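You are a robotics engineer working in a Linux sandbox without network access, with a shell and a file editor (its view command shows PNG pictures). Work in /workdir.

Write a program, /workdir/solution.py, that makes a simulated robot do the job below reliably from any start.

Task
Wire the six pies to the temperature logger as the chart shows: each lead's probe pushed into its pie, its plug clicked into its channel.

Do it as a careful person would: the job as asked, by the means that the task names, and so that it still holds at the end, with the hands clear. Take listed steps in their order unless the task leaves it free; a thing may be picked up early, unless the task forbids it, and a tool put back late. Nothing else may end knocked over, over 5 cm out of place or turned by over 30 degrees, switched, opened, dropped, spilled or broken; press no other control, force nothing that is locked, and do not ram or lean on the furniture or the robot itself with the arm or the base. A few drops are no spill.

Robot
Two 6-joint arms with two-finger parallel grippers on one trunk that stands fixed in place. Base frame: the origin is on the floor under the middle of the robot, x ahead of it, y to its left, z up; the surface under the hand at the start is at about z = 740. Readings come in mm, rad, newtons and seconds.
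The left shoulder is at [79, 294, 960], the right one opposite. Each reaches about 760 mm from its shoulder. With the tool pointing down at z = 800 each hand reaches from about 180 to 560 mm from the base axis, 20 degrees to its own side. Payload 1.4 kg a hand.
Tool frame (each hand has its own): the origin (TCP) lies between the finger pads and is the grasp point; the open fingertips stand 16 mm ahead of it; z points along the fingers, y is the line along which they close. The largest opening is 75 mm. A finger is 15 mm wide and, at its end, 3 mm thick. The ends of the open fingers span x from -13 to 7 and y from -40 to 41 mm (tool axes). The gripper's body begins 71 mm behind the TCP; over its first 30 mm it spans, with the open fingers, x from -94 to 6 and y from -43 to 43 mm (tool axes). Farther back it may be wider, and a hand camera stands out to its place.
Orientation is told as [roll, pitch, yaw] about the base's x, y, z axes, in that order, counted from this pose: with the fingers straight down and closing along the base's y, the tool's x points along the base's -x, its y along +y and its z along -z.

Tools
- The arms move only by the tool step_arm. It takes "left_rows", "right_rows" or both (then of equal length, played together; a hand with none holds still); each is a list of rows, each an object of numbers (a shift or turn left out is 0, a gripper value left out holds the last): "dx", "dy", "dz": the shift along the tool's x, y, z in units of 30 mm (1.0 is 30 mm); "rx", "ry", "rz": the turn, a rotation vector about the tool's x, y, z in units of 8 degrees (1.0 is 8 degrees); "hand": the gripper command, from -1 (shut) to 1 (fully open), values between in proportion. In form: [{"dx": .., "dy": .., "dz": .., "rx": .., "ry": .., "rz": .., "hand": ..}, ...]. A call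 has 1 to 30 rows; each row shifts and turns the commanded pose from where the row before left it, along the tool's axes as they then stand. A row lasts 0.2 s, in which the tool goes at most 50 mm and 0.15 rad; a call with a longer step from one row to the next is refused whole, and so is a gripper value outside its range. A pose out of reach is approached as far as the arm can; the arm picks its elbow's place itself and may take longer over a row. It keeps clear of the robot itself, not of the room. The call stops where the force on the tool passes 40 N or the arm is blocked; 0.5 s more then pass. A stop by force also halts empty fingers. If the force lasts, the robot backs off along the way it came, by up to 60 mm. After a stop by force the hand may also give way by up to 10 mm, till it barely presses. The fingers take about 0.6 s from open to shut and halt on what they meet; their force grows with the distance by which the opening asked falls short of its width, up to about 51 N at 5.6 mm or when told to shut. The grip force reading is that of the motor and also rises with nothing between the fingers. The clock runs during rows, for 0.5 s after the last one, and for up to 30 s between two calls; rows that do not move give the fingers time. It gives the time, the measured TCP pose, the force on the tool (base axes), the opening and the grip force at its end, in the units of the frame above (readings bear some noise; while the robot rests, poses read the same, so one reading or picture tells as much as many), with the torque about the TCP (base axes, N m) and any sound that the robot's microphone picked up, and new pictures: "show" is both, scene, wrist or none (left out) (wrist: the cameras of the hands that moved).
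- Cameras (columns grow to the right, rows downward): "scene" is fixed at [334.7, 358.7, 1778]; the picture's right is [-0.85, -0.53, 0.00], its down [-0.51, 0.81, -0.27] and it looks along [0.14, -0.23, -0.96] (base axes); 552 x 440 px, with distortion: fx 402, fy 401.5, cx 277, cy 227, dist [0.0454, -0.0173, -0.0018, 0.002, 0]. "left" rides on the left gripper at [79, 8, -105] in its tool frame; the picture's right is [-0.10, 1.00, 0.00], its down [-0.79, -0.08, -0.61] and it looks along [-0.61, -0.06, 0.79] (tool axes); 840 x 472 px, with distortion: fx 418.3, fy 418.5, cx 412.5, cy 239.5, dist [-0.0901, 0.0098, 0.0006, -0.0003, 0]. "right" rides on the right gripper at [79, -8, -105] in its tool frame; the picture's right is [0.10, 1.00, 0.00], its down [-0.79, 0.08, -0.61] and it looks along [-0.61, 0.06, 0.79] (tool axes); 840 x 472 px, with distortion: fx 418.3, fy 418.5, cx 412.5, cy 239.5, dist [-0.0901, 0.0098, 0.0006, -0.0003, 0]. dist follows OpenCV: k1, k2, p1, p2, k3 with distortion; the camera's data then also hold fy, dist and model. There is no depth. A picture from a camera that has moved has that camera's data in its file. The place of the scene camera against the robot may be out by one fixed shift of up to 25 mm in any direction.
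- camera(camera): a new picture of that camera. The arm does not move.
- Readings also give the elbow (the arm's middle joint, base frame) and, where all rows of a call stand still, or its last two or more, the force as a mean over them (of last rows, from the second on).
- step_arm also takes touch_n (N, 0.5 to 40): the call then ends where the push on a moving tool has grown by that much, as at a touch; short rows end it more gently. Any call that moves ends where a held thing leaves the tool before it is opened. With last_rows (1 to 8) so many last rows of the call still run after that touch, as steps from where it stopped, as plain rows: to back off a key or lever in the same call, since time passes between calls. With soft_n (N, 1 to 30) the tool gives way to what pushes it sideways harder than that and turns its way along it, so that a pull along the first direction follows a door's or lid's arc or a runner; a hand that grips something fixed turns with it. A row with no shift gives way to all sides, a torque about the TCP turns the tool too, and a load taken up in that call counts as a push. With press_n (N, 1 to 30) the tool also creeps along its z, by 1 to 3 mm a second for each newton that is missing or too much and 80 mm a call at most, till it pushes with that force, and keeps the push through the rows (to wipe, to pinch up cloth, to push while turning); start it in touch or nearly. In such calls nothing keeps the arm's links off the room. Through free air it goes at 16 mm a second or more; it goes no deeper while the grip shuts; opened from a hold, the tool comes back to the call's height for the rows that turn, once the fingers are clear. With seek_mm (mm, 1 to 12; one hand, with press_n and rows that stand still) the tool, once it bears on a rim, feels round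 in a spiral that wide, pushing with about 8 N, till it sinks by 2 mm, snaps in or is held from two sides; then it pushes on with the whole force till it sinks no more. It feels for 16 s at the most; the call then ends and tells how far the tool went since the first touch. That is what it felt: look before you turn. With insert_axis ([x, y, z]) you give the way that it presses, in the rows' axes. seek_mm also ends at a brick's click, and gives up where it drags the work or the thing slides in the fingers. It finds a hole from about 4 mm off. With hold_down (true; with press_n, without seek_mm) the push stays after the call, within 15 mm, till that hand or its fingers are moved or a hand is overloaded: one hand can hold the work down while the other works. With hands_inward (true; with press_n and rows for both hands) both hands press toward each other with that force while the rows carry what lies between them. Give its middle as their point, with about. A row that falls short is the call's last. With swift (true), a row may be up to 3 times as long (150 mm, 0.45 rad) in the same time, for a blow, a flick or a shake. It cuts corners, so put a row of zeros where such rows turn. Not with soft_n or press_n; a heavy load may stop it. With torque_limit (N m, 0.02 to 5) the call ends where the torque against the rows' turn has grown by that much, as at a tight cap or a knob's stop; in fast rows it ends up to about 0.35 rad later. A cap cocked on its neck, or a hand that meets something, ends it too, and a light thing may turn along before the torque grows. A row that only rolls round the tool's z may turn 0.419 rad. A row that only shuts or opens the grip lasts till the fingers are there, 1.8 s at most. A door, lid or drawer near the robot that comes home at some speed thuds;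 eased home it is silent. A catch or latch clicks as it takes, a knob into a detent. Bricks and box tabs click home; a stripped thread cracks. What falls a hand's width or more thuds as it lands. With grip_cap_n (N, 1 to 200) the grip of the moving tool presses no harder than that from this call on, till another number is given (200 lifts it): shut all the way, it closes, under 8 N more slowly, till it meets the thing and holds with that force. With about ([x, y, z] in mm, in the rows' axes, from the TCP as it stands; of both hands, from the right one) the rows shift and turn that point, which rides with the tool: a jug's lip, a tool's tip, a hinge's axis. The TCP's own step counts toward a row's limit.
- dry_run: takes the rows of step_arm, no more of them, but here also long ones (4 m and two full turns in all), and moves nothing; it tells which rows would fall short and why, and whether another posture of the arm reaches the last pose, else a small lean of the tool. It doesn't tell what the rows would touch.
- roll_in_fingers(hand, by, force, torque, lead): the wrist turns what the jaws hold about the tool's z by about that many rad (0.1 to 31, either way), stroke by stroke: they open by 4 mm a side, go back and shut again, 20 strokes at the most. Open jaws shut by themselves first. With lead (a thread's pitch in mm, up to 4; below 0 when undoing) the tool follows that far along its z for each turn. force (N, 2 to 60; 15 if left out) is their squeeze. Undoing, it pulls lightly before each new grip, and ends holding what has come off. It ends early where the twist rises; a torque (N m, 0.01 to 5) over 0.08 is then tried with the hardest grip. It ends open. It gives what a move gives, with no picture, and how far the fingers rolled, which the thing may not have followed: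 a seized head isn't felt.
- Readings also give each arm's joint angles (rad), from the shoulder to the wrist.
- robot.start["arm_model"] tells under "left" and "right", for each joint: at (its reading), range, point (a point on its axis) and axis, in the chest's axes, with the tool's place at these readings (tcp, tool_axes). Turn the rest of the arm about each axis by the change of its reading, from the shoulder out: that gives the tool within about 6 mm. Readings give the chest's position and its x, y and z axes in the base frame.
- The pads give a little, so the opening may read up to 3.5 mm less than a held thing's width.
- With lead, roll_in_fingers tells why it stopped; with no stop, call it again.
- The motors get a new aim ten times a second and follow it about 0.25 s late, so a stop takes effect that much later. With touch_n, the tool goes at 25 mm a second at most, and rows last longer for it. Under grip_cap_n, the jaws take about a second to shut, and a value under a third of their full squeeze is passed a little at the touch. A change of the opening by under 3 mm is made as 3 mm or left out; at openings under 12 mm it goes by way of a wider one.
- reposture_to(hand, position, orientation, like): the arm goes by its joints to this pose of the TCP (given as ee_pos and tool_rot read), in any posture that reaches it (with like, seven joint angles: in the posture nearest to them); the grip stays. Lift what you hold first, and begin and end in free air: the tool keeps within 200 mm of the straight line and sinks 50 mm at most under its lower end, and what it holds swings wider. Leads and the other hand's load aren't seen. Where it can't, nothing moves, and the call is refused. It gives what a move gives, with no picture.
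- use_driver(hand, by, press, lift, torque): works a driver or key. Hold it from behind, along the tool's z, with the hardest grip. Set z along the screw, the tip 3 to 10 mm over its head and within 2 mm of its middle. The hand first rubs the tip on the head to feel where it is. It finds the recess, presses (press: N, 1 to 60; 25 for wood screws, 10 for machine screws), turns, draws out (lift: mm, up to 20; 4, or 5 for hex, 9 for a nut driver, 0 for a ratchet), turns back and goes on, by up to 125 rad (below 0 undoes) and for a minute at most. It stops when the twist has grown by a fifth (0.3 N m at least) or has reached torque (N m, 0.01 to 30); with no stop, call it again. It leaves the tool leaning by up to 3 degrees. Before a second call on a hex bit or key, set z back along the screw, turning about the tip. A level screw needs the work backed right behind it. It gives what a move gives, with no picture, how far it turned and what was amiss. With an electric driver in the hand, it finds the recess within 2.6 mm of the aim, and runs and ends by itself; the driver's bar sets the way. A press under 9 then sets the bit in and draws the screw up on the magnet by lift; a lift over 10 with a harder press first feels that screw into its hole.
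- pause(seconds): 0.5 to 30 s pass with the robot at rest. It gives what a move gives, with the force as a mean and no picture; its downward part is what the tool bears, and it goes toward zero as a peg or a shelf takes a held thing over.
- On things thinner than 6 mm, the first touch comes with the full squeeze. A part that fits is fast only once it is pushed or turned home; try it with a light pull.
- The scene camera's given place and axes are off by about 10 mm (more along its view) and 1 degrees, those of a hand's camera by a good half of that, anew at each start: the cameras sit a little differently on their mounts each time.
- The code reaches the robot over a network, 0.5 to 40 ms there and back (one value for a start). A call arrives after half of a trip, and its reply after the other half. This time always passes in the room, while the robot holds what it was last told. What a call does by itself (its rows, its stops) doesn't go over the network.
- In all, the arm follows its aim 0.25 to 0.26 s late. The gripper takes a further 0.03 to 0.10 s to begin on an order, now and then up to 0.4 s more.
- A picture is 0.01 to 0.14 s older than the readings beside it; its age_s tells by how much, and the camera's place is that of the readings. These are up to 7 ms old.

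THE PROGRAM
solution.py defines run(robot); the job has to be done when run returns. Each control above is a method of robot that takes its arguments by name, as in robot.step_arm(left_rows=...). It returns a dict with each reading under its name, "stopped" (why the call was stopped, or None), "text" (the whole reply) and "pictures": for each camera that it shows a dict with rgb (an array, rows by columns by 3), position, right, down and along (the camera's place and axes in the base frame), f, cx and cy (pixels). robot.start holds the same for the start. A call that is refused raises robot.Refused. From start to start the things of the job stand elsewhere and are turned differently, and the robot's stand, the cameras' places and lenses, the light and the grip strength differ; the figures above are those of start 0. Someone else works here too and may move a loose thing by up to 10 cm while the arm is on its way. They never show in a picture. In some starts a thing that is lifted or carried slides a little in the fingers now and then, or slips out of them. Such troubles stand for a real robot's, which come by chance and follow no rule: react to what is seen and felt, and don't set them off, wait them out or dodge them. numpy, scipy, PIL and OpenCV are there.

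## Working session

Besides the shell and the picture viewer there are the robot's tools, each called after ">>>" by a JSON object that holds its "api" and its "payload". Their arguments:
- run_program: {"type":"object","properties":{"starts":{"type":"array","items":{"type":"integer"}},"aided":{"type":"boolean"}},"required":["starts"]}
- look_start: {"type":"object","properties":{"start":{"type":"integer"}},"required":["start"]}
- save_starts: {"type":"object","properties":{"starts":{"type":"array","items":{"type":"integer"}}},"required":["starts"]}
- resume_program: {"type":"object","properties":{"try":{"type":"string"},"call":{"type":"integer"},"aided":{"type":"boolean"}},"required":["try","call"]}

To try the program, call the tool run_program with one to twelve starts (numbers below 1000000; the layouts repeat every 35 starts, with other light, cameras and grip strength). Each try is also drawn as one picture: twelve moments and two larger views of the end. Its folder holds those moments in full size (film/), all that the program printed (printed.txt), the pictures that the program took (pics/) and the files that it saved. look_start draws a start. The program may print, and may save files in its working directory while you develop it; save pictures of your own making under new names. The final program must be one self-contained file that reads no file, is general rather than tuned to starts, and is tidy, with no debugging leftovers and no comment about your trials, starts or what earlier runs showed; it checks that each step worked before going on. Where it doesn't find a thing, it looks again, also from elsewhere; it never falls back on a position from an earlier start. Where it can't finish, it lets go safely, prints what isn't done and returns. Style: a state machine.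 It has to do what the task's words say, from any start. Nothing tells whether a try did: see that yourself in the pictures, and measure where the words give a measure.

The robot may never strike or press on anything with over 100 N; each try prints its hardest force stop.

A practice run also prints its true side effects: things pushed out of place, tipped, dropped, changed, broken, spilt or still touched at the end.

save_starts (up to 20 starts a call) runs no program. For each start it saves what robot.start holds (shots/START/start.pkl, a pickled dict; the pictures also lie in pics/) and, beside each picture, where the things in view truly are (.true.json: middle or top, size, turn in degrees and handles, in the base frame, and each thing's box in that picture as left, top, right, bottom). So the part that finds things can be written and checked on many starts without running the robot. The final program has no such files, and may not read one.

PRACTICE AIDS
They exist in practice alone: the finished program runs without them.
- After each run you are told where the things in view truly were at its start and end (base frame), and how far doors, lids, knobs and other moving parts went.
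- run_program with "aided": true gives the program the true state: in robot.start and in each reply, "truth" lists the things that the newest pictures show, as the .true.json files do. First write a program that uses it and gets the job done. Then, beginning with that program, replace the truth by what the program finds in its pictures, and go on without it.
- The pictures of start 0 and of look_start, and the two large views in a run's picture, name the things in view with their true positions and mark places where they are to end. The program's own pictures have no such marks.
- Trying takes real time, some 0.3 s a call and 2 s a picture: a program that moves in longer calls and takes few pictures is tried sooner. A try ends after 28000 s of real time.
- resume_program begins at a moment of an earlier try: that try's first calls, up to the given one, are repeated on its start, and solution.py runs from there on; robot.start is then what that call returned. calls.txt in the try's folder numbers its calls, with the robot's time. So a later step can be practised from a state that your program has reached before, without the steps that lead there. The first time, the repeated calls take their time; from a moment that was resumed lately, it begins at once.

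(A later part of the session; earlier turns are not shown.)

```bash
cd /workdir; cat dev/p5_pick.py dev/p6_pivot.py dev/p7_insert.py dev/p8_job.py
```

```text
# ---------------------------------------------------------------- finding and picking up an end

GRIP = np.array([0, 0, 16 - BODY_RADIUS])      # where the axis of a held end passes between the pads
LIGHT_GRIP, FULL_GRIP = 3, 200


def holding(arm):
    return 8.5 < arm.width < 13


def ends_in_view(rig, arm, colour, middle, half):
    furniture = [placed(box_corners(low, high), pose, 0) for pose, low, high in rig.boxes()[:3]]
    view = arm.look()
    ends = lying_ends(Sight(view, colour, furniture), middle, half)
    H.log("ends", colour, *[f"| {e.kind} {e.middle} {heading(-e.axis):.0f} q{e.quality:.2f} s{e.score:.2f} l{e.lead:.2f} f{e.filled:.2f} {e.sure}" for e in ends])  # dev
    H.draw(view, ends, "ends", sc=1)  # dev
    return ends


def hand_points(width):
    """Points all over a gripper and its camera, in the tool frame."""
    parts = hand_parts(width) + [box_corners((55, -25, -125), (100, 25, -85))]
    share = np.linspace(0, 1, 6)[:, None, None, None]
    return np.vstack([(share * part[:, None] + (1 - share) * part[None]).reshape(-1, 3) for part in parts])


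def grasp_pose(end, tilt, roll):
    R = rot(np.multiply.outer(np.radians(roll), end.axis)) @ leaning(heading(-end.axis), tilt)
    return end.grip - R @ GRIP, R


def plan_grasp(rig, arm, end, opening):
    """Tilt and roll with which the hand reaches a lying end clear of tin and logger; None if there are none."""
    tilt, roll = np.array(list(itertools.product((0, 8, 16, -10), (0, 7, -7, 14, -14, 20, -20))), float).T
    p, R = grasp_pose(end, tilt, roll)
    room = np.minimum(arm.reading_for(p, R)[3], arm.reading_for(p - 50 * R[..., 2], R)[3])
    gap = rig.clearance(p[:, None] + hand_points(opening) @ inverse(R)).min(1)
    cost = np.abs(roll) + .4 * np.abs(tilt) + 5 * np.maximum(0, 5 - gap) + 200 * np.maximum(0, .1 - room) + 1e3 * (room < .02)
    best = cost.argmin()
    H.log("grasp plan", tilt[best], roll[best], f"gap {gap[best]:.0f} room {room[best]:.2f}")  # dev
    return (tilt[best], roll[best]) if cost[best] < 100 else None


def seek(rig, arm, colour, kind, hint=None):
    """Look the table over for an end, first where it was last seen."""
    places = [np.array([x, rig.tin[1] + arm.side * y, AXIS_Z]) for x, y in
              ((370, 250), (370, 340), (480, 280), (270, 290), (450, 420), (300, 400), (250, 200), (520, 200))]
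    if hint is not None:
        places.sort(key=lambda place: norm(place - hint))
    for place in places:
        arm.move(viewpoint(arm, place, 330, 0, 0), opening=FULL_OPENING)
        ends = ends_in_view(rig, arm, colour, place, (200, 250))
        for end in sorted(ends, key=lambda end: end.kind != kind)[:2]:
            if end.kind == kind or not end.sure:
                arm.move(viewpoint(arm, end.middle, 260, np.clip(heading(-end.axis), -60, 60), 0, ahead=10))
                for close in ends_in_view(rig, arm, colour, end.middle, (75, 75)):
                    if close.kind == kind and close.sure:
                        return close
    raise Trouble("the %s %s is not found" % (colour, kind))


def refit(view, colour, end, spans):
    """A lying end as a new picture shows it; Trouble if it is no longer there."""
    sight, place = Sight(view, colour), level_end(end.kind, end.middle, heading(end.axis))
    found = sight.refine(place, sight.search(place, spans)[0], np.full(3, 9.0))
    H.log("refit", found.middle - end.middle, f"{heading(-found.axis):.1f} q{found.quality:.2f} seen{found.seen:.2f}")  # dev
    H.draw(view, [found], "refit", 100)  # dev
    if found.quality < .3:
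        raise Trouble("the %s %s has moved" % (colour, end.kind))
    return found


def in_hand(view, colour, held, spans, spread):
    """The held end, in the tool frame, as its hand's camera shows it."""
    sight, place = Sight(in_tool_frame(view), colour), near_held(held)
    found = sight.refine(place, sight.search(place, spans)[0], np.array(spread))
    H.log("in hand", found.grip, found.axis * 100, f"q{found.quality:.2f} seen{found.seen:.2f} w{view.width}")  # dev
    H.draw(sight.view, [found], "hand", 100)  # dev
    return found


def pick(rig, arm, colour, end, opening=22):
    """Take a lying end by the rear of its body; the end in the tool frame."""
    lean = plan_grasp(rig, arm, end, opening)
    if lean is None:
        raise Trouble("the %s %s lies where the hand cannot take it" % (colour, end.kind))

    def above(height):
        p, R = grasp_pose(end, *lean)
        return p - height * R[:, 2], R

    p, R = above(50)
    arm.move((p + 12 * end.axis, R), opening=opening)
    end = refit(arm.look(), colour, end, (7, 7, 2))
    arm.move(above(12), step=15)
    end = refit(arm.look(), colour, end, (3, 3, 1))
    for _ in range(3):
        for depth in range(-3, 14, 3):
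            p, R = above(-depth)
            arm.nudge(p, R, free=depth < 0)
            if depth >= 0 and arm.pose[0][2] - p[2] > 2 and arm.force[2] > 1.5:
                break
        p, R = arm.pose
        view = arm.look()
        table = np.min(hand_parts(arm.width)[0] @ R[2] + p[2], initial=np.min(hand_parts(arm.width)[1] @ R[2] + p[2]))
        middle = view.on_plane(view.project(end.middle), table + BODY_RADIUS)
        end = refit(view, colour, End(end.kind, end.front + middle - end.middle, end.axis), (4, 4, 1))
        miss = (end.grip - p) @ R - GRIP
        H.log("at table", miss, f"table {table:.1f}")  # dev
        if abs(miss[0]) < 1.5 and abs(miss[1]) < 2.5:
            break
        arm.nudge(*above(8), free=False)
    arm.stay(opening=0, grip_cap_n=FULL_GRIP)
    H.log("gripped", arm.width, p - above(0)[0])  # dev
    if not holding(arm):
        raise Trouble("the fingers did not close on the %s %s alone" % (colour, end.kind))
    arm.move(above(20), (p + 90 * UP, R), step=20)
    axis = unit(end.axis @ R * [1, 0, 1])
    held = End(end.kind, GRIP + GRIP_TO_FRONT[end.kind] * axis, axis)
    return in_hand(arm.look(), colour, held, (6, 0, 1, 0, 1), (9, .7, 2, .5, 2))


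# ---------------------------------------------------------------- swinging an end in the fingers
#
# An end is picked up crosswise to the fingers, but it goes in upright. The other hand's
# fingertip swings it in a light grip; its swing is the angle from the fingers to its pin.

PUSHING_EDGE = np.array([6.0, 0, 5])     # the point of the shut fingers that bears on the pin
LEVER = 8.5                              # how far ahead of the body it bears


def swing_of(held):
    return np.degrees(np.arctan2(held.axis[0], held.axis[2]))


def swung(held, swing):
    axis = about_y(swing) @ UP
    return End(held.kind, held.grip + GRIP_TO_FRONT[held.kind] * axis, axis)


def pusher_pose(holder, meeting, held, swing, wanted, back=0.0):
    """Pose of the other hand in which the edge of its shut fingers holds the pin at this swing."""
    push, along = about_y(wanted) @ [-1, 0, 0], np.array([0.0, holder.side, 0])
    R = np.c_[push, np.cross(along, push), along]
    contact = swung(held, swing).along(LEVER) + about_y(swing) @ [PIN_RADIUS[held.kind], 0, 0]
    return meeting[0] + meeting[1] @ (contact - R @ (PUSHING_EDGE + [0, 0, back])), meeting[1] @ R


def watching_pose(holder, pusher, meeting, held):
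    across = heading(meeting[1][:, 1] * holder.side)
    return viewpoint(pusher, held.carried(*meeting).front, 250, across, 26, ahead=10)


def plan_meeting(rig, holder, held, wanted):
    """A pose of the holding hand, beside and above the tin, at which both arms have room."""
    pusher, s = rig.other(holder), holder.side
    options = np.array(list(itertools.product((-30, -70, 10), (130, 90, 170), (35, 45, 25), (20, 10, 30))), float)
    cost = np.abs(options - options[0]) @ [.001, .001, .002, .002]
    poses = [(np.array([rig.tin[0] + dx, rig.tin[1] + s * dy, 940]),
              rot(np.radians(-20 * s) * about_z(-s * yaw)[:, 0]) @ leaning(-s * yaw, tilt)) for dx, dy, yaw, tilt in options]
    stack = lambda poses: [np.array(part) for part in zip(*poses)]
    room = holder.reading_for(*stack(poses))[3]
    for swing, back in ((110, 70), (110, 0), (wanted, 0)):
        room = np.minimum(room, pusher.reading_for(*stack([pusher_pose(holder, pose, held, swing, wanted + 15, back) for pose in poses]))[3])
    best = np.argmax(np.minimum(room, .2) - .3 * cost)
    H.log("meeting", options[best], f"room {room[best]:.2f}")  # dev
    return poses[best]


def watch(holder, pusher, colour, held):
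    """The held end with its swing as the other hand's camera sees it from the side."""
    view = pusher.look()
    p, R = holder.pose
    view.pos, view.R = (view.pos - p) @ R, R.T @ view.R
    sight, place = Sight(view, colour, back=13), near_held(swung(held, 55))
    x = 2 * sight.search(lambda x: place(2 * x), (7, 7, 0, 12, 0))[0]
    x = x + sight.search(lambda dx: place(x + dx), (2, 2, 0, 3, 0))[0]
    found = sight.refine(place, x, np.array([20, 20, .5, 50, .3]))
    H.log("watch", found.grip - held.grip, f"swing {swing_of(found):.1f} q{found.quality:.2f} seen{found.seen:.2f}")  # dev
    H.draw(view, [found], "watch", 70, 2)  # dev
    if found.quality < .35:
        raise Trouble("the held %s %s is not seen from the side" % (colour, held.kind))
    return swung(held, swing_of(found))


def loosen(arm):
    for _ in range(3):
        arm.stay(opening=0, grip_cap_n=LIGHT_GRIP)
        if arm.squeeze < 13:
            return
        arm.stay(2, opening=0, grip_cap_n=FULL_GRIP)
    raise Trouble("the grip does not loosen")


def pivot(rig, holder, colour, held, least, most):
    """Swing the held end to between least and most; the end in the tool frame."""
    pusher = rig.other(holder)
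    wanted = min(least + 9, (least + most) / 2)
    meeting = plan_meeting(rig, holder, held, wanted)
    p, R = holder.pose
    holder.move((np.r_[p[:2], max(p[2], 880)], R), meeting)
    aim = wanted + holder.swing_bias
    for _ in range(4):
        meeting = holder.pose
        touch = lambda swing, back=0: pusher_pose(holder, meeting, held, swing, wanted + 15, back)
        start = swing_of(held) + 25
        pusher.move(touch(start, 90), touch(start, 30), opening=0)
        pusher.settle(*touch(start), tolerance=2, rounds=2)
        loosen(holder)
        reached = pushed = start
        for _ in range(6):
            pushed -= min(reached - aim, 40)
            pusher.nudge(*touch(pushed), free=False)
            (p, R), (edge_p, edge_R) = holder.pose, pusher.pose
            x, _, z = (edge_p + edge_R @ PUSHING_EDGE - p) @ R - held.grip
            reached = np.degrees(np.arctan2(x, z) - PIN_RADIUS[held.kind] / np.hypot(x, z))
            H.log(f"pushed {pushed:.0f} reached {reached:.0f} aim {aim:.0f} lever {np.hypot(x, z):.0f}", holder.force, holder.width, holder.squeeze)  # dev
            if reached < aim + 3:
                break
        holder.stay(opening=0, grip_cap_n=FULL_GRIP)
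        pusher.move(touch(reached + 20), touch(reached + 20, 60), watching_pose(holder, pusher, meeting, held))
        held = watch(holder, pusher, colour, held)
        holder.swing_bias = np.clip(reached - swing_of(held), -25, 15)
        if swing_of(held) <= most:
            break
        aim = wanted + holder.swing_bias
    return held


# ---------------------------------------------------------------- putting an end into its hole

def upright_pose(held, tip, yaw):
    """Pose of the hand that holds an end upright with its tip at a point."""
    R = leaning(yaw, swing_of(held))
    R = rot(np.cross(R @ held.axis, -UP)) @ R
    return tip - turn(R, held.tip), R


def best_yaw(arm, held, hole):
    """The compass direction of the hand that leaves the arm most room over a hole, and that room."""
    offsets = np.array([0, -8, 8, -16, 16])
    yaws = heading(hole - arm.base) + offsets
    room = np.min([arm.reading_for(*upright_pose(held, hole + height * UP, yaws))[3]
                   for height in (35, -PIN_LENGTH[held.kind] - 12)], 0)
    best = np.argmax(np.minimum(room, .15) - .002 * np.abs(offsets))
    return yaws[best], room[best]


def least_swing(arm, held, hole):
    for swing in range(22, 52, 3):
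        if best_yaw(arm, swung(held, swing), hole)[1] > .08:
            break
    return swing


class Target:
    """A hole that is followed from picture to picture by the look of its surroundings."""

    STEP = .5

    def __init__(self, view, point, held):
        self.point = point
        self.reference = self.patch(view, held, 30)

    def patch(self, view, held, half):
        """The fine detail of the surface about the hole, and where hand and end leave it in view."""
        x, y, z = self.point
        grid = plane_grid(x - half, x + half + .1, y - half, y + half + .1, z, self.STEP)
        pin = held.strip(in_tool_frame(view), np.array([[-40], [PIN_LENGTH[held.kind] + 1]]), [[-3.5, 3.5]])
        body = held.strip(in_tool_frame(view), np.array([[-40], [4]]), [[-7.5, 7.5]])
        hidden = hand_mask(view) | silhouette(in_tool_frame(view), [pin.reshape(-1, 3), body.reshape(-1, 3)])
        shown = 1 - np.float32(cv2.dilate(hidden, np.ones((5, 5))))
        level = np.log(view.rgb[..., 0] + np.float32(12))
        blur = lambda sigma: cv2.GaussianBlur(level * shown, (0, 0), sigma) / (cv2.GaussianBlur(shown, (0, 0), sigma) + 1e-3)
        detail, seen = view.sample(grid, np.dstack([blur(.8) - blur(5), shown]))
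        weight = detail[..., 1] * seen
        return detail[..., 0] * weight, weight

    def follow(self, view, held, reach=12):
        """Where the hole is by a later view's reckoning."""
        (old, old_weight), (new, new_weight) = self.reference, self.patch(view, held, 30 + reach)
        overlap = lambda a, b: cv2.matchTemplate(a, b, cv2.TM_CCORR)
        match = overlap(new, old) / np.sqrt(overlap(new ** 2, old_weight) * overlap(new_weight, old ** 2) + 1e-3)
        match = cv2.resize(match, None, fx=5, fy=5, interpolation=cv2.INTER_CUBIC)
        shift = ((np.array(np.unravel_index(match.argmax(), match.shape)) + .5) / 5 - .5) * self.STEP - reach
        ray = unit(self.point + np.r_[shift, 0] - view.pos)
        H.log("follow", shift, f"match {match.max():.2f}")  # dev
        return view.pos + ray * (ray @ (self.point - view.pos))


def sight_hole(rig, arm, view, index):
    """Where a hole is by this view's reckoning."""
    holes = rig.holes
    kind, first = ("pie", 0) if index < 6 else ("socket", 6)
    pixels = find_holes(view, kind, holes[index], (110, 110))
    found = view.on_plane(pixels, holes[index, 2]) if len(pixels) else np.zeros((0, 3))
    H.log("holes", [(k, (found[norm(found - holes[k]).argmin()] - holes[k])[:2].round(1).tolist()) for k in range(first, first + 6) if len(found) and norm(found - holes[k]).min() < 14])  # dev
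    if not len(found) or norm(found - holes[index]).min() > 14:
        raise Trouble("the hole is not seen")
    shift = found[norm(found - holes[index]).argmin()] - holes[index]
    gaps = norm(holes[first:first + 6, None] + shift - found)
    view.holes = {first + k: pixels[gaps[k].argmin()] for k in range(6) if gaps[k].min() < 4}
    arm.sightings.append(view)
    rig.calibrate()
    ray = view.rays(view.holes[index])
    return view.pos + ray * (ray @ (rig.holes[index] - view.pos))


def enter(rig, arm, colour, held, index):
    """Bring the tip of the held end into its hole; the hole's Target and the held end."""
    hole = rig.holes[index]
    yaw = best_yaw(arm, held, hole)[0]
    over = lambda height: upright_pose(held, hole + height * UP, yaw)
    R = leaning(yaw, 60)
    arm.move(nearest_in_reach(arm, *over(85), (hole + 85 * UP - R @ held.tip, R)), over(25))
    view = arm.look()
    held = in_hand(view, colour, held, (5, 2, 1, 0, 1), (3, 1.5, 2, .7, 2))
    hole = sight_hole(rig, arm, view, index)
    arm.nudge(*over(14))
    view = arm.look()
    held = in_hand(view, colour, held, (1, 0, 0, 0, 0), (1, .5, 1, .3, 1))
    hole = sight_hole(rig, arm, view, index)
    target = Target(view, hole, held)
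    for attempt in range(8):
        arm.nudge(*over(4))
        view = arm.look()
        hole = target.follow(view, held)
        error = held.carried(*arm.pose).tip - hole
        H.log("aim", error); H.draw(view, [held.carried(*arm.pose)], "aim", 60, 3, [hole])  # dev
        if norm(error[:2]) < 1.5 + .3 * attempt:
            for depth in (3, 6):
                arm.nudge(*over(-depth), free=False)
                if held.carried(*arm.pose).tip[2] > hole[2] - depth + 2:
                    break
            view = arm.look()
            hole = target.follow(view, held)
            tip = held.carried(*arm.pose).tip
            H.log("touch", tip - hole, arm.force); H.draw(view, [held.carried(*arm.pose)], "touch", 60, 3, [hole])  # dev
            if tip[2] < hole[2] - 3.5:
                return target, held
            resting = view.on_plane(view.project(tip), hole[2])
            H.log("resting", resting - hole)  # dev
            held = End(held.kind, held.front + np.clip(resting - tip, -3, 3) @ arm.pose[1], held.axis)
        arm.nudge(*over(14), free=False)
    raise Trouble("the tip does not find its hole")


def push_home(rig, arm, held):
    """Push an entered end straight down, harder and harder, until it snaps in; whether it did."""
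    p, R = arm.read_pose

    def press(force, ahead):
        level = np.r_[p[:2], arm.read_pose[0][2]]
        pose = arm.pressing(level - ahead * UP, R, -force * UP, level + R @ held.tip)
        reply = rig.drive({arm: [pose] * 3}, contact=True)
        H.log("press", force, arm.read_pose[0] - p, arm.force, reply["stopped"], "snap" in reply["text"])  # dev
        return reply

    if held.kind == "probe":
        arm.nudge(arm.pose[0] - 13 * UP, arm.pose[1], free=False)
    for force in range(6, 36, 4):
        reply = press(force, 2)
        snapped = "snap" in reply["text"]
        if snapped or reply["stopped"]:
            break
    if force > 16:
        press(force / 2, 0)
    press(4, 0)
    press(0, 0)
    return snapped


def withdraw(rig, arm):
    """Open the fingers and draw them back from what stands between them."""
    arm.stay(2, opening=22)
    p, R = arm.pose
    back = -unit(R[:, 2] * [1, 1, 0])
    p = p - 18 * R[:, 2]
    arm.move((p, R), (p + 40 * back + 20 * UP, R), step=15)
    return p + 60 * back + 90 * UP, R


# ---------------------------------------------------------------- the job

# The chart: each lead's colour, its pie and its channel, and the side on which it lies.
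CHART = {"blue": ("A", 5, "left"), "black": ("B", 2, "right"), "purple": ("C", 6, "right"),
         "red": ("D", 3, "left"), "green": ("E", 1, "left"), "white": ("F", 4, "right")}

# The hand's camera rides low over what is nearer to the robot, so the far holes come first.
ORDER = ([(colour, "plug") for colour in ("green", "purple", "red", "white", "black", "blue")]
         + [(colour, "probe") for colour in ("blue", "purple", "black", "green", "red", "white")])


class Task:
    """One end to be put into its hole."""

    def __init__(self, colour, kind):
        self.colour, self.kind = colour, kind
        pie, channel, self.side = CHART[colour]
        self.hole = "ABCDEF".index(pie) if kind == "probe" else 5 + channel
        self.done, self.failures = False, 0

    def __str__(self):
        return "the %s %s" % (self.colour, self.kind)


class Job:
    """The state machine. Each state is a method that returns the name of the next one."""

    def __init__(self, robot):
        self.rig = Rig(robot)
        self.tasks = [Task(*end) for end in ORDER]
        self.state = "survey"
        self.task = self.arm = self.end = self.held = self.target = None

    def run(self):
        while self.state:
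            H.state(self)  # dev
            try:
                self.state = getattr(self, self.state)()
            except Trouble as trouble:
                print("%s: %s" % (self.state, trouble))
                H.log("TROUBLE", trouble)  # dev
                self.state = "recover"

    def survey(self):
        survey(self.rig)
        return "choose"

    def choose(self):
        waiting = [task for task in self.tasks if not task.done and task.failures < 2]
        if not waiting:
            return "finish"
        self.task = min(waiting, key=lambda task: (task.kind == "probe", task.failures))
        self.arm = getattr(self.rig, self.task.side)
        return "seek"

    def seek(self):
        self.end = seek(self.rig, self.arm, self.task.colour, self.task.kind)
        return "pick"

    def pick(self):
        self.held = pick(self.rig, self.arm, self.task.colour, self.end)
        return "swing"

    def swing(self):
        least = least_swing(self.arm, self.held, self.rig.holes[self.task.hole])
        self.held = pivot(self.rig, self.arm, self.task.colour, self.held, least, max(least + 8, 44))
        go_home(self.rig, self.rig.other(self.arm))
        return "enter"

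    def enter(self):
        self.target, self.held = enter(self.rig, self.arm, self.task.colour, self.held, self.task.hole)
        return "push"

    def push(self):
        if not push_home(self.rig, self.arm, self.held):
            raise Trouble("%s does not snap in" % self.task)
        return "release"

    def release(self):
        self.task.done = True
        clear = withdraw(self.rig, self.arm)
        H.draw(self.arm.look(), [], "left", sc=1)  # dev
        self.arm.move(nearest_in_reach(self.arm, *clear, home_pose(self.arm)), home_pose(self.arm))
        return "choose"

    def recover(self):
        self.task.failures += 1
        arm = self.arm
        H.draw(arm.look(), [], "trouble", sc=1)  # dev
        arm.stay(2, opening=30)
        p, R = arm.pose
        arm.move(nearest_in_reach(arm, np.r_[p[:2], max(p[2], 900)], R, home_pose(arm)))
        go_home(self.rig)
        return "choose"

    def finish(self):
        for task in self.tasks:
            if not task.done:
                print("not done: %s" % task)


def run(robot):
    robot = H.wrap(robot)  # dev
    Job(robot).run()
```

```bash
cd /workdir; cat dev/harness.py dev/ev.py dev/build.py dev/mont.py; ls runs; ls runs/017_start1 runs/017_start1/ck
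```

```text
# development only: logging proxy + checkpoints
import pickle, time, glob, os, json
import numpy as np
np.set_printoptions(precision=1,suppress=True,linewidth=200)
class Proxy:
    def __init__(s,robot):
        s.__dict__['r']=robot; s.start=robot.start; s.Refused=robot.Refused; s.n=0; s.t=robot.start['t']; s.last=robot.start; s.truth={}; s.npic=0
        s.note(robot.start)
    def note(s,o):
        for t in o.get('truth',[]): s.truth[t['name']]=t
    def __getstate__(s): return dict(n=s.n,t=s.t,truth=s.truth,npic=s.npic)
    def __setstate__(s,d): s.__dict__.update(d)
    def __getattr__(s,name):
        if name.startswith('_') or name=='r': raise AttributeError(name)
        def f(**k):
            o=getattr(s.r,name)(**k); s.n+=1; s.note(o)
            if 't' in o: s.t=o['t']; s.last=o
            with open('trace.txt','a') as fh:
                extra=[l for l in o['text'].split('\n') if not l.startswith(('left','right','chest','t:'))]
                kk={a:(len(b) if a.endswith('rows') else b) for a,b in k.items()}
                hs=[h for h in('left','right') if h+'_rows' in k]
                print(s.n,s.t,name,kk,*[f"{o[h+'_ee_pos']} F{o[h+'_force']} w{o[h+'_width']} g{o[h+'_gripper_force']}" for h in hs],*extra if name!='camera' else [],file=fh)
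            return o
        return f
ROBOT=None
def log(*a):
    with open('log.txt','a') as fh: print(f'[{ROBOT.n} {ROBOT.t:.0f}]',*a,file=fh)
def wrap(robot):
    global ROBOT; ROBOT=Proxy(robot); return ROBOT
def save(obj,tag):
    os.makedirs('ck',exist_ok=True)
    for a in getattr(obj,'rig',obj).arms:
        for v in a.sightings: v.rgb=np.zeros((1,1,3),np.uint8)
    pickle.dump(obj,open(f'ck/{ROBOT.n}_{tag}.pkl','wb')); log('checkpoint',tag)
def load(path,robot):
    global ROBOT
    obj=pickle.load(open(glob.glob('/workdir/runs/'+path)[0],'rb'))
    p=obj.robot if hasattr(obj,'robot') else obj.rig.robot
    p.__dict__['r']=robot; p.start=robot.start; p.Refused=robot.Refused; p.last=robot.start; ROBOT=p
    return obj
def draw(view,ends,name=None,crop=None,sc=2,pts=()):
    import cv2, core
    im=(255*(view.rgb[...,::-1]/255.)**.7).astype(np.uint8)
    im=cv2.resize(im,None,fx=sc,fy=sc,interpolation=cv2.INTER_CUBIC)
    P=lambda p:tuple(np.round((view.project(p)+.5)*sc*8-4).astype(int).tolist())
    for e,col in zip(ends,[(0,255,255),(255,0,255),(255,255,0),(0,0,255)]*3):
        L=core.BODY_LENGTH[e.kind]
        for s,t in [(0,5.5),(0,-5.5),(-L,5.5),(-L,-5.5),(-L/2,5.5),(-L/2,-5.5),(0,0),(core.PIN_LENGTH[e.kind],0)]:
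            cv2.circle(im,P(e.strip(view,np.array(float(s)),np.array(float(t)))),12,col,-1,cv2.LINE_AA,3)
    for p in pts: cv2.circle(im,P(p),12,(0,255,0),-1,cv2.LINE_AA,3)
    if crop:
        c=(view.project(ends[0].front if len(ends) else pts[0])*sc).astype(int); h=crop*sc
        im=cv2.copyMakeBorder(im,h,h,h,h,0); c=np.clip(c,0,np.array(view.rgb.shape[1::-1])*sc); im=im[c[1]:c[1]+2*h,c[0]:c[0]+2*h]
    if name: os.makedirs('dbg',exist_ok=True); cv2.imwrite(f'dbg/{ROBOT.n:04d}_{name}.png',im)
    return im

def seen(view):
    import copy
    v=copy.copy(view); del v.rgb; v.arm=view.arm.name; v.mount=view.arm.camera_mount; v.n=ROBOT.n; v.tag=TAG
    v.truth=ROBOT.last.get('truth'); v.tin,v.logger=view.arm.rig.tin,view.arm.rig.logger
    with open('views.pkl','ab') as fh: pickle.dump(v,fh)
TAG=''
def truth_end(colour,kind):
    t=ROBOT.truth.get(f'{colour} {kind}')
    return t and (t['centre'],t.get('yaw',0)+90,t.get('tilt'))

def record(name,item):
    with open(name+'.pkl','ab') as fh: pickle.dump((ROBOT.n,item),fh)
def records(path):
    with open(path,'rb') as fh:
        while True:
            try: yield pickle.load(fh)
            except EOFError: return
STOP=None
def state(job):
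    global TAG
    t=job.task; TAG=f"{t.colour}_{t.kind}_{job.state}" if t and job.state!='choose' else job.state
    log('STATE',TAG)
    if job.state!='survey':
        for a in job.rig.arms:
            for v in a.sightings: v.rgb=np.zeros((1,1,3),np.uint8)
        os.makedirs('ck',exist_ok=True); pickle.dump(job,open(f'ck/{ROBOT.n}_{TAG}.pkl','wb'))
    if STOP and STOP(job): job.state='finish'
import sys,time,pickle,glob,json; sys.path.insert(0,'dev')
from core import *
import harness as H
np.set_printoptions(precision=1,suppress=True,linewidth=200)
def views(run):
    out=[]; fh=open(f'runs/{run}/views.pkl','rb')
    files={f:np.array(json.load(open(f))['position']) for f in glob.glob(f'runs/{run}/pics/*t.json')}
    used=set()
    while 1:
        try: v=pickle.load(fh)
        except EOFError: break
        c=[f for f in sorted(files) if f.endswith(v.arm+'.json') and f not in used and norm(files[f]-v.read_pose[0])<.2]
        if not c: continue
        used.add(c[0]); v.file=c[0][:-4]+'png'; out.append(v)
    return out
def load(v): v.rgb=cv2.imread(v.file)[...,::-1].copy(); return v
def truths(vs):
    T={}
    for v in vs:
        for t in v.truth or []:
            if t['name'].endswith(('plug','probe')):
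                c,k=t['name'].split(); ax=-about_z(t['yaw']+90)[:,0]
                if ax[0]>0: ax=-ax
                T.setdefault((c,k),End(k,np.array(t['centre'])+ax*(11 if k=='plug' else 6),ax))
    return T
class FakeRig(Rig):
    def __init__(s,v): s.tin,s.logger=v.tin,v.logger
def one(run):
    vs=views(run); T=truths(vs); rows=[]
    for v in vs:
        if v.tag not in('over','close','hover') and not(run.startswith('012') and v.n in(65,67,69,71)and v.tin is not None and v.width>20): continue
        load(v); furn=[placed(box_corners(lo,hi),pose,0) for pose,lo,hi in FakeRig(v).boxes()[:3]]
        for c in COL[v.arm]:
            if (c,'plug') not in T or (c,'probe') not in T: continue
            s=Sight(v,c,furn); mid=(T[c,'plug'].middle+T[c,'probe'].middle)/2
            es=lying_ends(s,(380,mid[1]),(210,220))
            for k in('plug','probe'):
                t=T[c,k]; pts=t.along(np.linspace(-45,PIN_LENGTH[k]+8,9))[None]+np.array([[[0,14,0]],[[0,-14,0]]])
                sh,se=v.sample(pts,s.shown); vis=(sh*se).mean()
                near=[e for e in es if norm(e.middle-t.middle)<27 and all(norm(e.middle-t.middle)<=norm(e.middle-T[c,j].middle)+14 for j in('plug','probe'))]
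                e=min(near,key=lambda e:(e.kind!=k,-e.score)) if near else None
                if e is not None: e.used=True
                st='miss' if e is None else 'ok' if e.kind==k and e.axis@t.axis>.9 else 'flip' if e.kind==k else 'kind'
                rows.append((run,v.n,v.tag,c,k,st,vis,e,v))
            for e in es:
                if not hasattr(e,'used'): rows.append((run,v.n,v.tag,c,e.kind,'false',1,e,v))
    return rows
COL={'left':('green','blue','red'),'right':('black','white')}
if __name__=='__main__':
    from multiprocessing import Pool
    if len(sys.argv)>1: COL={'left':(),'right':('black','white')}
    rows=sum(Pool(2).map(one,[r.split('/')[-1] for r in sorted(glob.glob('runs/013*'))+['runs/012_start0']]),[])
    from collections import Counter
    for c in('green','blue','red','black','white'):
        r=[x for x in rows if x[3]==c and x[6]>.95]
        if r: print(c,dict(Counter((x[5],bool(x[7] and x[7].sure)) for x in r)),'ok score pct',np.percentile([x[7].score for x in r if x[5]=='ok'],[0,5,50]).round(2).tolist(),'q',np.percentile([x[7].quality for x in r if x[5]=='ok'],[0,5,50]).round(2).tolist())
    bad=[x for x in rows if x[5]!='ok' and (x[6]>.95 and x[5]=='miss' or x[7] and x[7].sure)]
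    ims=[]
    for x in bad[:36]:
        e=x[7] or truths(views(x[0]))[x[3],x[4]]
        im=H.draw(x[8],[e],None,55,2); cv2.putText(im,f'{x[0][-1]}.{x[1]} {x[3]} {x[4]} {x[5]}',(2,14),0,.5,(255,255,255),1)
        if x[7]: cv2.putText(im,f's{e.score:.2f} q{e.quality:.2f} f{e.filled:.2f} l{e.lead:.2f}',(2,212),0,.42,(255,255,255),1)
        ims.append(im)
    print(len(bad))
    while len(ims)%6: ims.append(ims[0]*0)
    if ims: cv2.imwrite('tmp/m.png',np.vstack([np.hstack(ims[i:i+6]) for i in range(0,len(ims),6)]))
import glob
src=''.join(open(f).read() for f in sorted(glob.glob('/workdir/dev/p[0-9]*.py')))
open('/workdir/dev/core.py','w').write(src)
import sys,cv2,numpy as np
# mont.py out cols scale files...
out,cols,sc=sys.argv[1],int(sys.argv[2]),float(sys.argv[3])
ims=[]
for f in sys.argv[4:]:
    crop=None
    if '@' in f: f,c=f.split('@'); crop=list(map(int,c.split(',')))
    im=cv2.imread(f)
    if crop: im=im[crop[1]:crop[3],crop[0]:crop[2]]
    im=cv2.resize(im,None,fx=sc,fy=sc,interpolation=cv2.INTER_AREA if sc<1 else cv2.INTER_CUBIC)
    cv2.putText(im,f.split('/')[-1][:-4],(4,14),0,.5,(0,255,255),1)
    ims.append(im)
H=max(i.shape[0] for i in ims);W=max(i.shape[1] for i in ims)
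ims=[cv2.copyMakeBorder(i,0,H-i.shape[0],0,W-i.shape[1],0) for i in ims]
while len(ims)%cols: ims.append(np.zeros_like(ims[0]))
cv2.imwrite(out,np.vstack([np.hstack(ims[i:i+cols]) for i in range(0,len(ims),cols)]))
003_start0
004_start0
004_start1
004_start2
004_start3
005_start0
005_start1
006_start1
007_start1
008_start1
009_start1
010_start1
011_start1
012_start0
012_start1
013_start2
013_start3
013_start4
013_start5
013_start6
013_start7
013_start8
013_start9
014_start0
014_start1
015_start1
016_start1
017_start0
017_start1
017_start2
017_start3
017_start5
017_start8
018_start1
runs/017_start1:
calls.txt
ck
dbg
film
film.png
log.txt
pics
printed.txt
solution.py
trace.txt
trail.pkl
views.pkl

runs/017_start1/ck:
103_green_plug_enter.pkl
148_green_plug_recover.pkl
152_choose.pkl
152_purple_plug_seek.pkl
156_purple_plug_pick.pkl
168_purple_plug_swing.pkl
179_purple_plug_enter.pkl
191_purple_plug_push.pkl
198_purple_plug_release.pkl
202_choose.pkl
202_red_plug_seek.pkl
206_red_plug_pick.pkl
216_red_plug_swing.pkl
229_red_plug_enter.pkl
248_red_plug_push.pkl
256_red_plug_release.pkl
260_choose.pkl
260_white_plug_seek.pkl
266_white_plug_pick.pkl
283_white_plug_swing.pkl
297_white_plug_enter.pkl
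338_white_plug_push.pkl
343_white_plug_release.pkl
347_black_plug_seek.pkl
347_choose.pkl
367_black_plug_recover.pkl
371_blue_plug_seek.pkl
371_choose.pkl
375_blue_plug_pick.pkl
390_blue_plug_swing.pkl
403_blue_plug_enter.pkl
450_blue_plug_recover.pkl
454_choose.pkl
454_green_plug_seek.pkl
458_green_plug_pick.pkl
473_green_plug_swing.pkl
487_green_plug_enter.pkl
532_green_plug_recover.pkl
536_black_plug_seek.pkl
536_choose.pkl
558_black_plug_recover.pkl
562_blue_plug_seek.pkl
562_choose.pkl
588_blue_plug_recover.pkl
592_blue_probe_seek.pkl
592_choose.pkl
65_choose.pkl
65_green_plug_seek.pkl
69_green_plug_pick.pkl
80_green_plug_swing.pkl
```

View /workdir/start0/pics/000_scene.png

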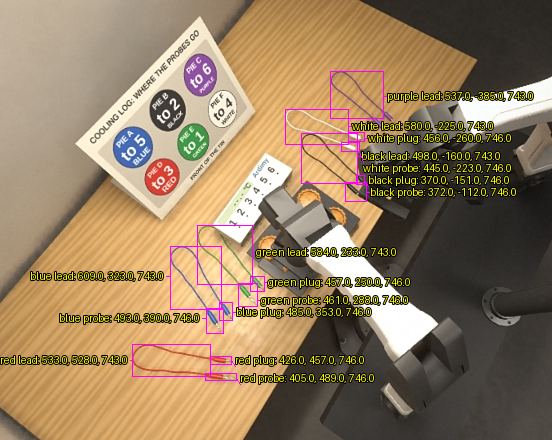

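```bash
cd /workdir; sed -n 1,140p runs/017_start1/log.txt | cut -c1-200; ls runs/017_start1/dbg | head -80
```

```text
[0 0] STATE survey
[65 67] STATE choose
[65 67] STATE green_plug_seek
[67 68] ends green | probe [295.1 315.3 745.8] 16 q0.77 s0.98 l0.27 f1.00 True | plug [301.9 278.1 745.8] 16 q0.77 s0.91 l0.23 f1.00 True
[69 70] ends green | probe [294.7 315.9 745.8] 16 q0.81 s1.15 l0.54 f1.00 True | plug [301.6 278.7 745.8] 15 q0.78 s1.06 l0.39 f1.00 True
[69 70] STATE green_plug_pick
[69 70] grasp plan 0.0 0.0 gap 42 room 0.81
[71 71] refit [3.  0.5 0. ] 15.2 q0.85 seen1.00
[73 72] refit [1.  1.6 0. ] 15.3 q0.80 seen1.00
[74 74] nudge left asked [ 1.3  2.1 -9.8] left [ 0.2 -0.5 -1.2] F [-2.7 -0.3  1.2]
[75 75] nudge left asked [ 0.2 -0.5 -4.2] left [-0.2  0.1 -1.9] F [1.8 1.9 7. ]
[76 76] nudge left asked [-0.2  0.1 -4.9] left [-0.2  0.3 -4.7] F [-0.8  0.6  4.8]
[77 76] refit [ 0.1 -1.2  0. ] 15.1 q0.83 seen1.00
[77 76] at table [ 1.3 -0.8  0.1] table 741.6
[78 77] gripped 10.4 [1.  1.1 0.1]
[80 79] in hand [ 1.3 -0.1  9.9] [100.    0.6  -1.6] q0.76 seen0.75 w10.4
[80 79] STATE green_plug_swing
[80 79] meeting [-30. 130.  35.  20.] room 0.64
[83 88] nudge right asked [ 16.6  25.7 -10.5] left [ 1.5 -0.7 -0.3] F [-0.3 -1.2  0. ]
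[85 90] nudge right asked [  0.6  -8.2 -19.1] left [-0.9 -4.  -7.9] F [-0.7 -0.3  0.8]
[85 90] pushed 76 reached 93 aim 43 lever 28 [-0.1 -1.2 -1.3] 11.2 6.4
[86 92] nudge right asked [  9.4 -16.4 -20.1] left [  2.7  -9.7 -12.6] F [-0.6  0.3  0.4]
[86 92] pushed 36 reached 73 aim 43 lever 26 [ 0.3 -0.7 -0.6] 11.5 5.5
[87 94] nudge right asked [ 15.  -18.7 -13.8] left [  6.1 -10.1  -5.1] F [ 0.2  3.  -0.3]
[87 94] pushed 6 reached 43 aim 43 lever 26 [-0.1  0.1  0.1] 11.5 5.5
[90 98] watch [ 1.8 -0.   4.7] swing 51.0 q0.97 seen1.00
[92 103] nudge right asked [ 16.2  24.3 -10.6] left [ 1.7  0.5 -0.1] F [-0.3 -1.4  0.1]
[94 106] nudge right asked [ 12.1 -12.  -12.1] left [ 2.3 -4.6 -5.2] F [-0.8  0.2  0.7]
[94 106] pushed 36 reached 44 aim 23 lever 24 [-0.4 -0.1 -1.4] 11.2 5.6
[95 107] nudge right asked [ 10.7 -11.2  -6.7] left [ 7.2 -9.3 -6.3] F [ 0.   2.2 -1.4]
[95 107] pushed 15 reached 40 aim 23 lever 24 [-0.5 -0.8 -1. ] 11.2 5.9
[96 109] nudge right asked [ 14.4 -13.8  -4.9] left [ 8.9 -9.9 -4.1] F [-1.4  3.5 -1.7]
[96 109] pushed -2 reached 33 aim 23 lever 25 [ 0.6 -0.8 -1.4] 11.2 5.7
[97 110] nudge right asked [ 13.2 -12.1  -2.1] left [ 11.2 -11.   -2.1] F [-2.2  1.6 -1.4]
[97 110] pushed -12 reached 31 aim 23 lever 24 [ 0.  -0.6 -1.2] 11.2 5.6
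[98 112] nudge right asked [ 14.5 -12.4  -0. ] left [ 12.4 -11.    0.3] F [-2.   3.1 -1.6]
[98 112] pushed -20 reached 27 aim 23 lever 24 [ 0.7 -2.5 -0.1] 11.2 6.3
[99 114] nudge right asked [ 14.  -11.6   1.5] left [12.8 -9.5  2.2] F [-1.8  0.4 -1. ]
[99 114] pushed -24 reached 22 aim 23 lever 25 [-0.4  0.  -1.2] 11.2 5.6
[102 118] watch [ 0.2 -0.   3.8] swing 35.1 q0.97 seen1.00
[103 122] STATE green_plug_enter
[105 124] in hand [ 0.2 -0.2 12.8] [58.8 -0.6 80.9] q0.74 seen0.77 w10.4
[105 124] holes [(6, [0.4, 0.1]), (7, [0.3, 0.1]), (8, [0.3, 0.1])]
[106 125] nudge left asked [ -2.6   1.4 -11.7] left [-0.5  0.6 -1. ] F [0.2 0.2 0.2]
[107 125] in hand [ 0.1 -0.2 13. ] [58.  -0.5 81.5] q0.74 seen0.77 w10.4
[107 125] holes [(6, [1.6, 0.1]), (7, [1.6, -0.1]), (8, [1.5, -0.2])]
[108 126] nudge left asked [  0.1   1.  -10.2] left [-0.9 -0.4 -1.3] F [-0.2 -0.4  1.1]
[109 126] follow [0.6 0.3] match 0.97
[109 126] aim [0.7 0.1 5.1]
[110 128] nudge left asked [-0.6  0.  -8.1] left [-0.6 -0.3 -2. ] F [-1.   0.1  3.5]
[111 128] follow [0.3 0.6] match 0.94
[111 128] touch [ 0.8  0.2 -0.8] [-1.   0.1  3.5]
[111 128] resting [-0.3  0.5  0. ]
[112 129] nudge left asked [ 0.3 -0.4 14. ] left [ 0.7 -0.8  1.9] F [-0.7 -0.7 -0.8]
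[113 131] nudge left asked [ 0.7 -0.8 -8.1] left [ 0.5 -0.5  0.9] F [-0.1 -0.1 -0.2]
[114 131] follow [ 0.9 -0.2] match 0.95
[114 131] aim [-0.8  1.3  2.6]
[115 132] nudge left asked [ 0.6 -1.1 -5.7] left [-0.9  0.8 -2.8] F [-1.3 -0.8  6.8]
[116 132] follow [ 0.1 -1.6] match 0.94
[116 132] touch [ 1.7  0.7 -0. ] [-1.3 -0.8  6.8]
[116 132] resting [1.7 0.7 0. ]
[117 133] nudge left asked [-1.5 -0.7 14. ] left [ 1.  -0.3  2.1] F [-0.4  1.  -0.9]
[118 134] nudge left asked [ 1.  -0.3 -7.9] left [-0.5 -0.1  0.8] F [-3.9  2.4 -0.3]
[119 134] follow [-1.2  0.2] match 0.97
[119 134] aim [ 0.7 -1.3  4.1]
[120 136] nudge left asked [-0.6  1.3 -7.1] left [-1.2  0.6 -3.7] F [-4.  -0.3  3.8]
[121 136] follow [0.  0.2] match 0.92
[121 136] touch [ 1.  -1.   0.2] [-4.  -0.3  3.8]
[121 136] resting [ 1.3 -1.1  0. ]
[122 137] nudge left asked [-1.1  1.  14. ] left [ 1.2 -0.4  2. ] F [-0.3 -1.  -0.8]
[123 138] nudge left asked [ 1.2 -0.4 -8. ] left [ 0.3  0.8 -0.3] F [-0.4  0.2  0.1]
[124 138] follow [ 0.2 -0.9] match 0.92
[124 138] aim [-0.2  0.1  4.1]
[125 139] nudge left asked [ 0.2 -0.1 -7.1] left [-0.   0.7 -1.9] F [-0.7  1.4  3.2]
[126 140] nudge left asked [-0.   0.7 -4.9] left [-0.5 -0.7 -5.2] F [ 0.1 -1.4  3.3]
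[127 140] follow [ 0.9 -0.7] match 0.89
[127 140] touch [ 0.2  0.4 -1. ] [ 0.1 -1.4  3.3]
[127 140] resting [-1.2  0.9  0. ]
[128 142] nudge left asked [ 1.3 -0.9 14. ] left [ 1.9 -0.3  2.4] F [ 0.5  0.3 -1.4]
[129 143] nudge left asked [ 1.9 -0.3 -7.6] left [-0.2 -0.7  0.2] F [-2.6  0.3  0.2]
[130 143] follow [ 0.3 -0.6] match 0.89
[130 143] aim [0.5 0.8 4.1]
[131 144] nudge left asked [-0.4 -0.7 -7.1] left [ 0.4  0.4 -4.1] F [ 2.7 -1.5  2.5]
[132 144] follow [ 0.6 -2.2] match 0.87
[132 144] touch [-0.2  1.   0.7] [ 2.7 -1.5  2.5]
[132 144] resting [0.8 0.7 0. ]
[133 146] nudge left asked [-0.8 -0.7 14. ] left [0.9 0.8 1.9] F [ 0.  -0.2 -0.1]
[134 147] nudge left asked [ 0.9  0.8 -8.1] left [-0.1 -0.6 -0.3] F [-0.2 -0.3 -0.3]
[135 147] follow [0.8 0.1] match 0.87
[135 147] aim [-0.5 -1.6  4.5]
[136 148] nudge left asked [ 0.5  1.6 -7.5] left [ 0.4 -0.5 -2. ] F [-2.4  0.1  4.3]
[137 148] follow [ 1.3 -0.3] match 0.84
[137 148] touch [-0.5  0.8 -1.2] [-2.4  0.1  4.3]
[137 148] resting [-2.1  1.3  0. ]
[138 149] nudge left asked [ 2.2 -1.3 14. ] left [1.5 0.  2.4] F [-0.6 -0.7 -0.8]
[139 150] nudge left asked [ 1.5  0.  -7.6] left [-0.3 -0.4 -0.5] F [0.3 0.7 0.6]
[140 150] follow [ 0.4 -0.4] match 0.82
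[140 150] aim [0.8 0.7 4.9]
[141 152] nudge left asked [-0.7 -0.7 -7.9] left [-0.8  0.9 -4.2] F [-2.1  0.   3.6]
[142 152] follow [-0.2 -1.4] match 0.82
[142 152] touch [1.6 0.1 1.3] [-2.1  0.   3.6]
[142 152] resting [ 3.4 -0.5  0. ]
[143 153] nudge left asked [-3.1  0.5 14. ] left [1.5 0.7 2.6] F [-3.9  1.8 -0.2]
[144 154] nudge left asked [ 1.5  0.7 -7.4] left [-0.6 -0.6  0.4] F [-0.6 -0.1  0.5]
[145 154] follow [1.  0.1] match 0.80
[145 154] aim [-0.1 -0.9  3.3]
[146 155] nudge left asked [ 0.2  1.  -6.3] left [-0.4  0.6 -2. ] F [-0.4  0.   3.7]
[147 155] follow [ 0.9 -0.4] match 0.80
[147 155] touch [ 0.5  0.  -1. ] [-0.4  0.   3.7]
[147 155] resting [-0.8  0.5  0. ]
[148 157] nudge left asked [ 0.8 -0.4 14. ] left [ 2.3 -0.4  2.6] F [ 0.1 -0.6 -0.9]
[148 157] TROUBLE the tip does not find its hole
[148 157] STATE green_plug_recover
[152 161] STATE choose
[152 161] STATE purple_plug_seek
[154 162] ends purple | probe [ 309.2 -268.7  745.8] 23 q0.58 s0.83 l0.22 f1.00 True | plug [ 319.4 -305.5  745.8] 23 q0.69 s0.82 l0.26 f1.00 True
[156 164] ends purple | plug [ 320.7 -305.6  745.8] 22 q0.64 s0.88 l0.26 f1.00 True | plug [ 311.  -268.8  745.8] 21 q0.67 s0.76 l0.19 f1.00 True
[156 164] STATE purple_plug_pick
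[156 164] grasp plan 0.0 0.0 gap 156 room 0.86
[158 166] refit [-1.5  0.4  0. ] 22.9 q0.71 seen1.00
[160 167] refit [-0.5  0.   0. ] 23.0 q0.75 seen1.00
[161 168] nudge right asked [ 0.7  1.7 -9. ] left [ 0.2 -0.6  0.1] F [-0.7  0.1  0.4]
[162 170] nudge right asked [ 0.2 -0.6 -2.9] left [ 0.4 -0.1  0.2] F [-1.2 -0.2  0.4]
[163 171] nudge right asked [ 0.4 -0.1 -2.8] left [ 0.5 -0.1 -1.5] F [-1.   0.8  2.9]
[164 172] nudge right asked [ 0.5 -0.1 -4.5] left [ 0.6  0.4 -4.5] F [-1.2  0.3  5. ]
[165 172] refit [-0.6 -0.9  0. ] 22.7 q0.77 seen1.00
[165 172] at table [-0.8 -0.6  0.1] table 738.4
[166 173] gripped 10.4 [-0.9  0.2  0.1]
[168 174] in hand [-0.8  0.2 10.3] [100.    0.2  -1.2] q0.60 seen0.77 w10.4
[168 174] STATE purple_plug_swing
[168 174] meeting [-30. 130.  35.  20.] room 0.37
[171 183] nudge left asked [ 16.6 -24.6 -10.1] left [ 0.2 -0.5  1.3] F [0.  1.  0.7]
[173 185] nudge left asked [ -0.6   7.1 -17.5] left [-0.4  4.7 -9.9] F [-0.7 -0.3  1.7]
[173 185] pushed 76 reached 96 aim 43 lever 29 [-0.8 -0.4 -0.5] 11.5 7.0
[174 187] nudge left asked [ 10.   17.1 -22. ] left [  2.6   8.3 -11.9] F [-0.8 -1.1  0.6]
[174 187] pushed 36 reached 70 aim 43 lever 28 [ 1.1  1.2 -1.9] 11.5 4.2
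[175 189] nudge left asked [ 13.5  16.4 -13.3] left [ 3.6  4.7 -3.8] F [-0.8 -2.2  1.1]
[175 189] pushed 9 reached 34 aim 43 lever 28 [ 0.5  1.1 -1. ] 11.5 2.6
[178 193] watch [-2.   0.2  6.6] swing 40.9 q0.86 seen1.00
[179 196] STATE purple_plug_enter
0067_ends.png
0069_ends.png
0071_refit.png
0073_refit.png
0077_refit.png
0080_hand.png
0090_watch.png
0102_watch.png
0105_hand.png
0107_hand.png
0109_aim.png
0111_touch.png
0114_aim.png
0116_touch.png
0119_aim.png
0121_touch.png
0124_aim.png
0127_touch.png
0130_aim.png
0132_touch.png
0135_aim.png
0137_touch.png
0140_aim.png
0142_touch.png
0145_aim.png
0147_touch.png
0149_trouble.png
0154_ends.png
0156_ends.png
0158_refit.png
0160_refit.png
0165_refit.png
0168_hand.png
0178_watch.png
0181_hand.png
0183_hand.png
0185_aim.png
0188_aim.png
0191_touch.png
0201_left.png
0204_ends.png
0206_ends.png
0208_refit.png
0210_refit.png
0213_refit.png
0216_hand.png
0228_watch.png
0231_hand.png
0233_hand.png
0235_aim.png
0237_touch.png
0240_aim.png
0242_touch.png
0245_aim.png
0248_touch.png
0259_left.png
0262_ends.png
0264_ends.png
0266_ends.png
0268_refit.png
0270_refit.png
0275_refit.png
0280_refit.png
0283_hand.png
0296_watch.png
0299_hand.png
0301_hand.png
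0303_aim.png
0305_touch.png
0308_aim.png
0311_touch.png
0314_aim.png
0316_touch.png
0319_aim.png
0321_touch.png
0324_aim.png
0327_touch.png
0330_aim.png
0332_touch.png
0335_aim.png
```

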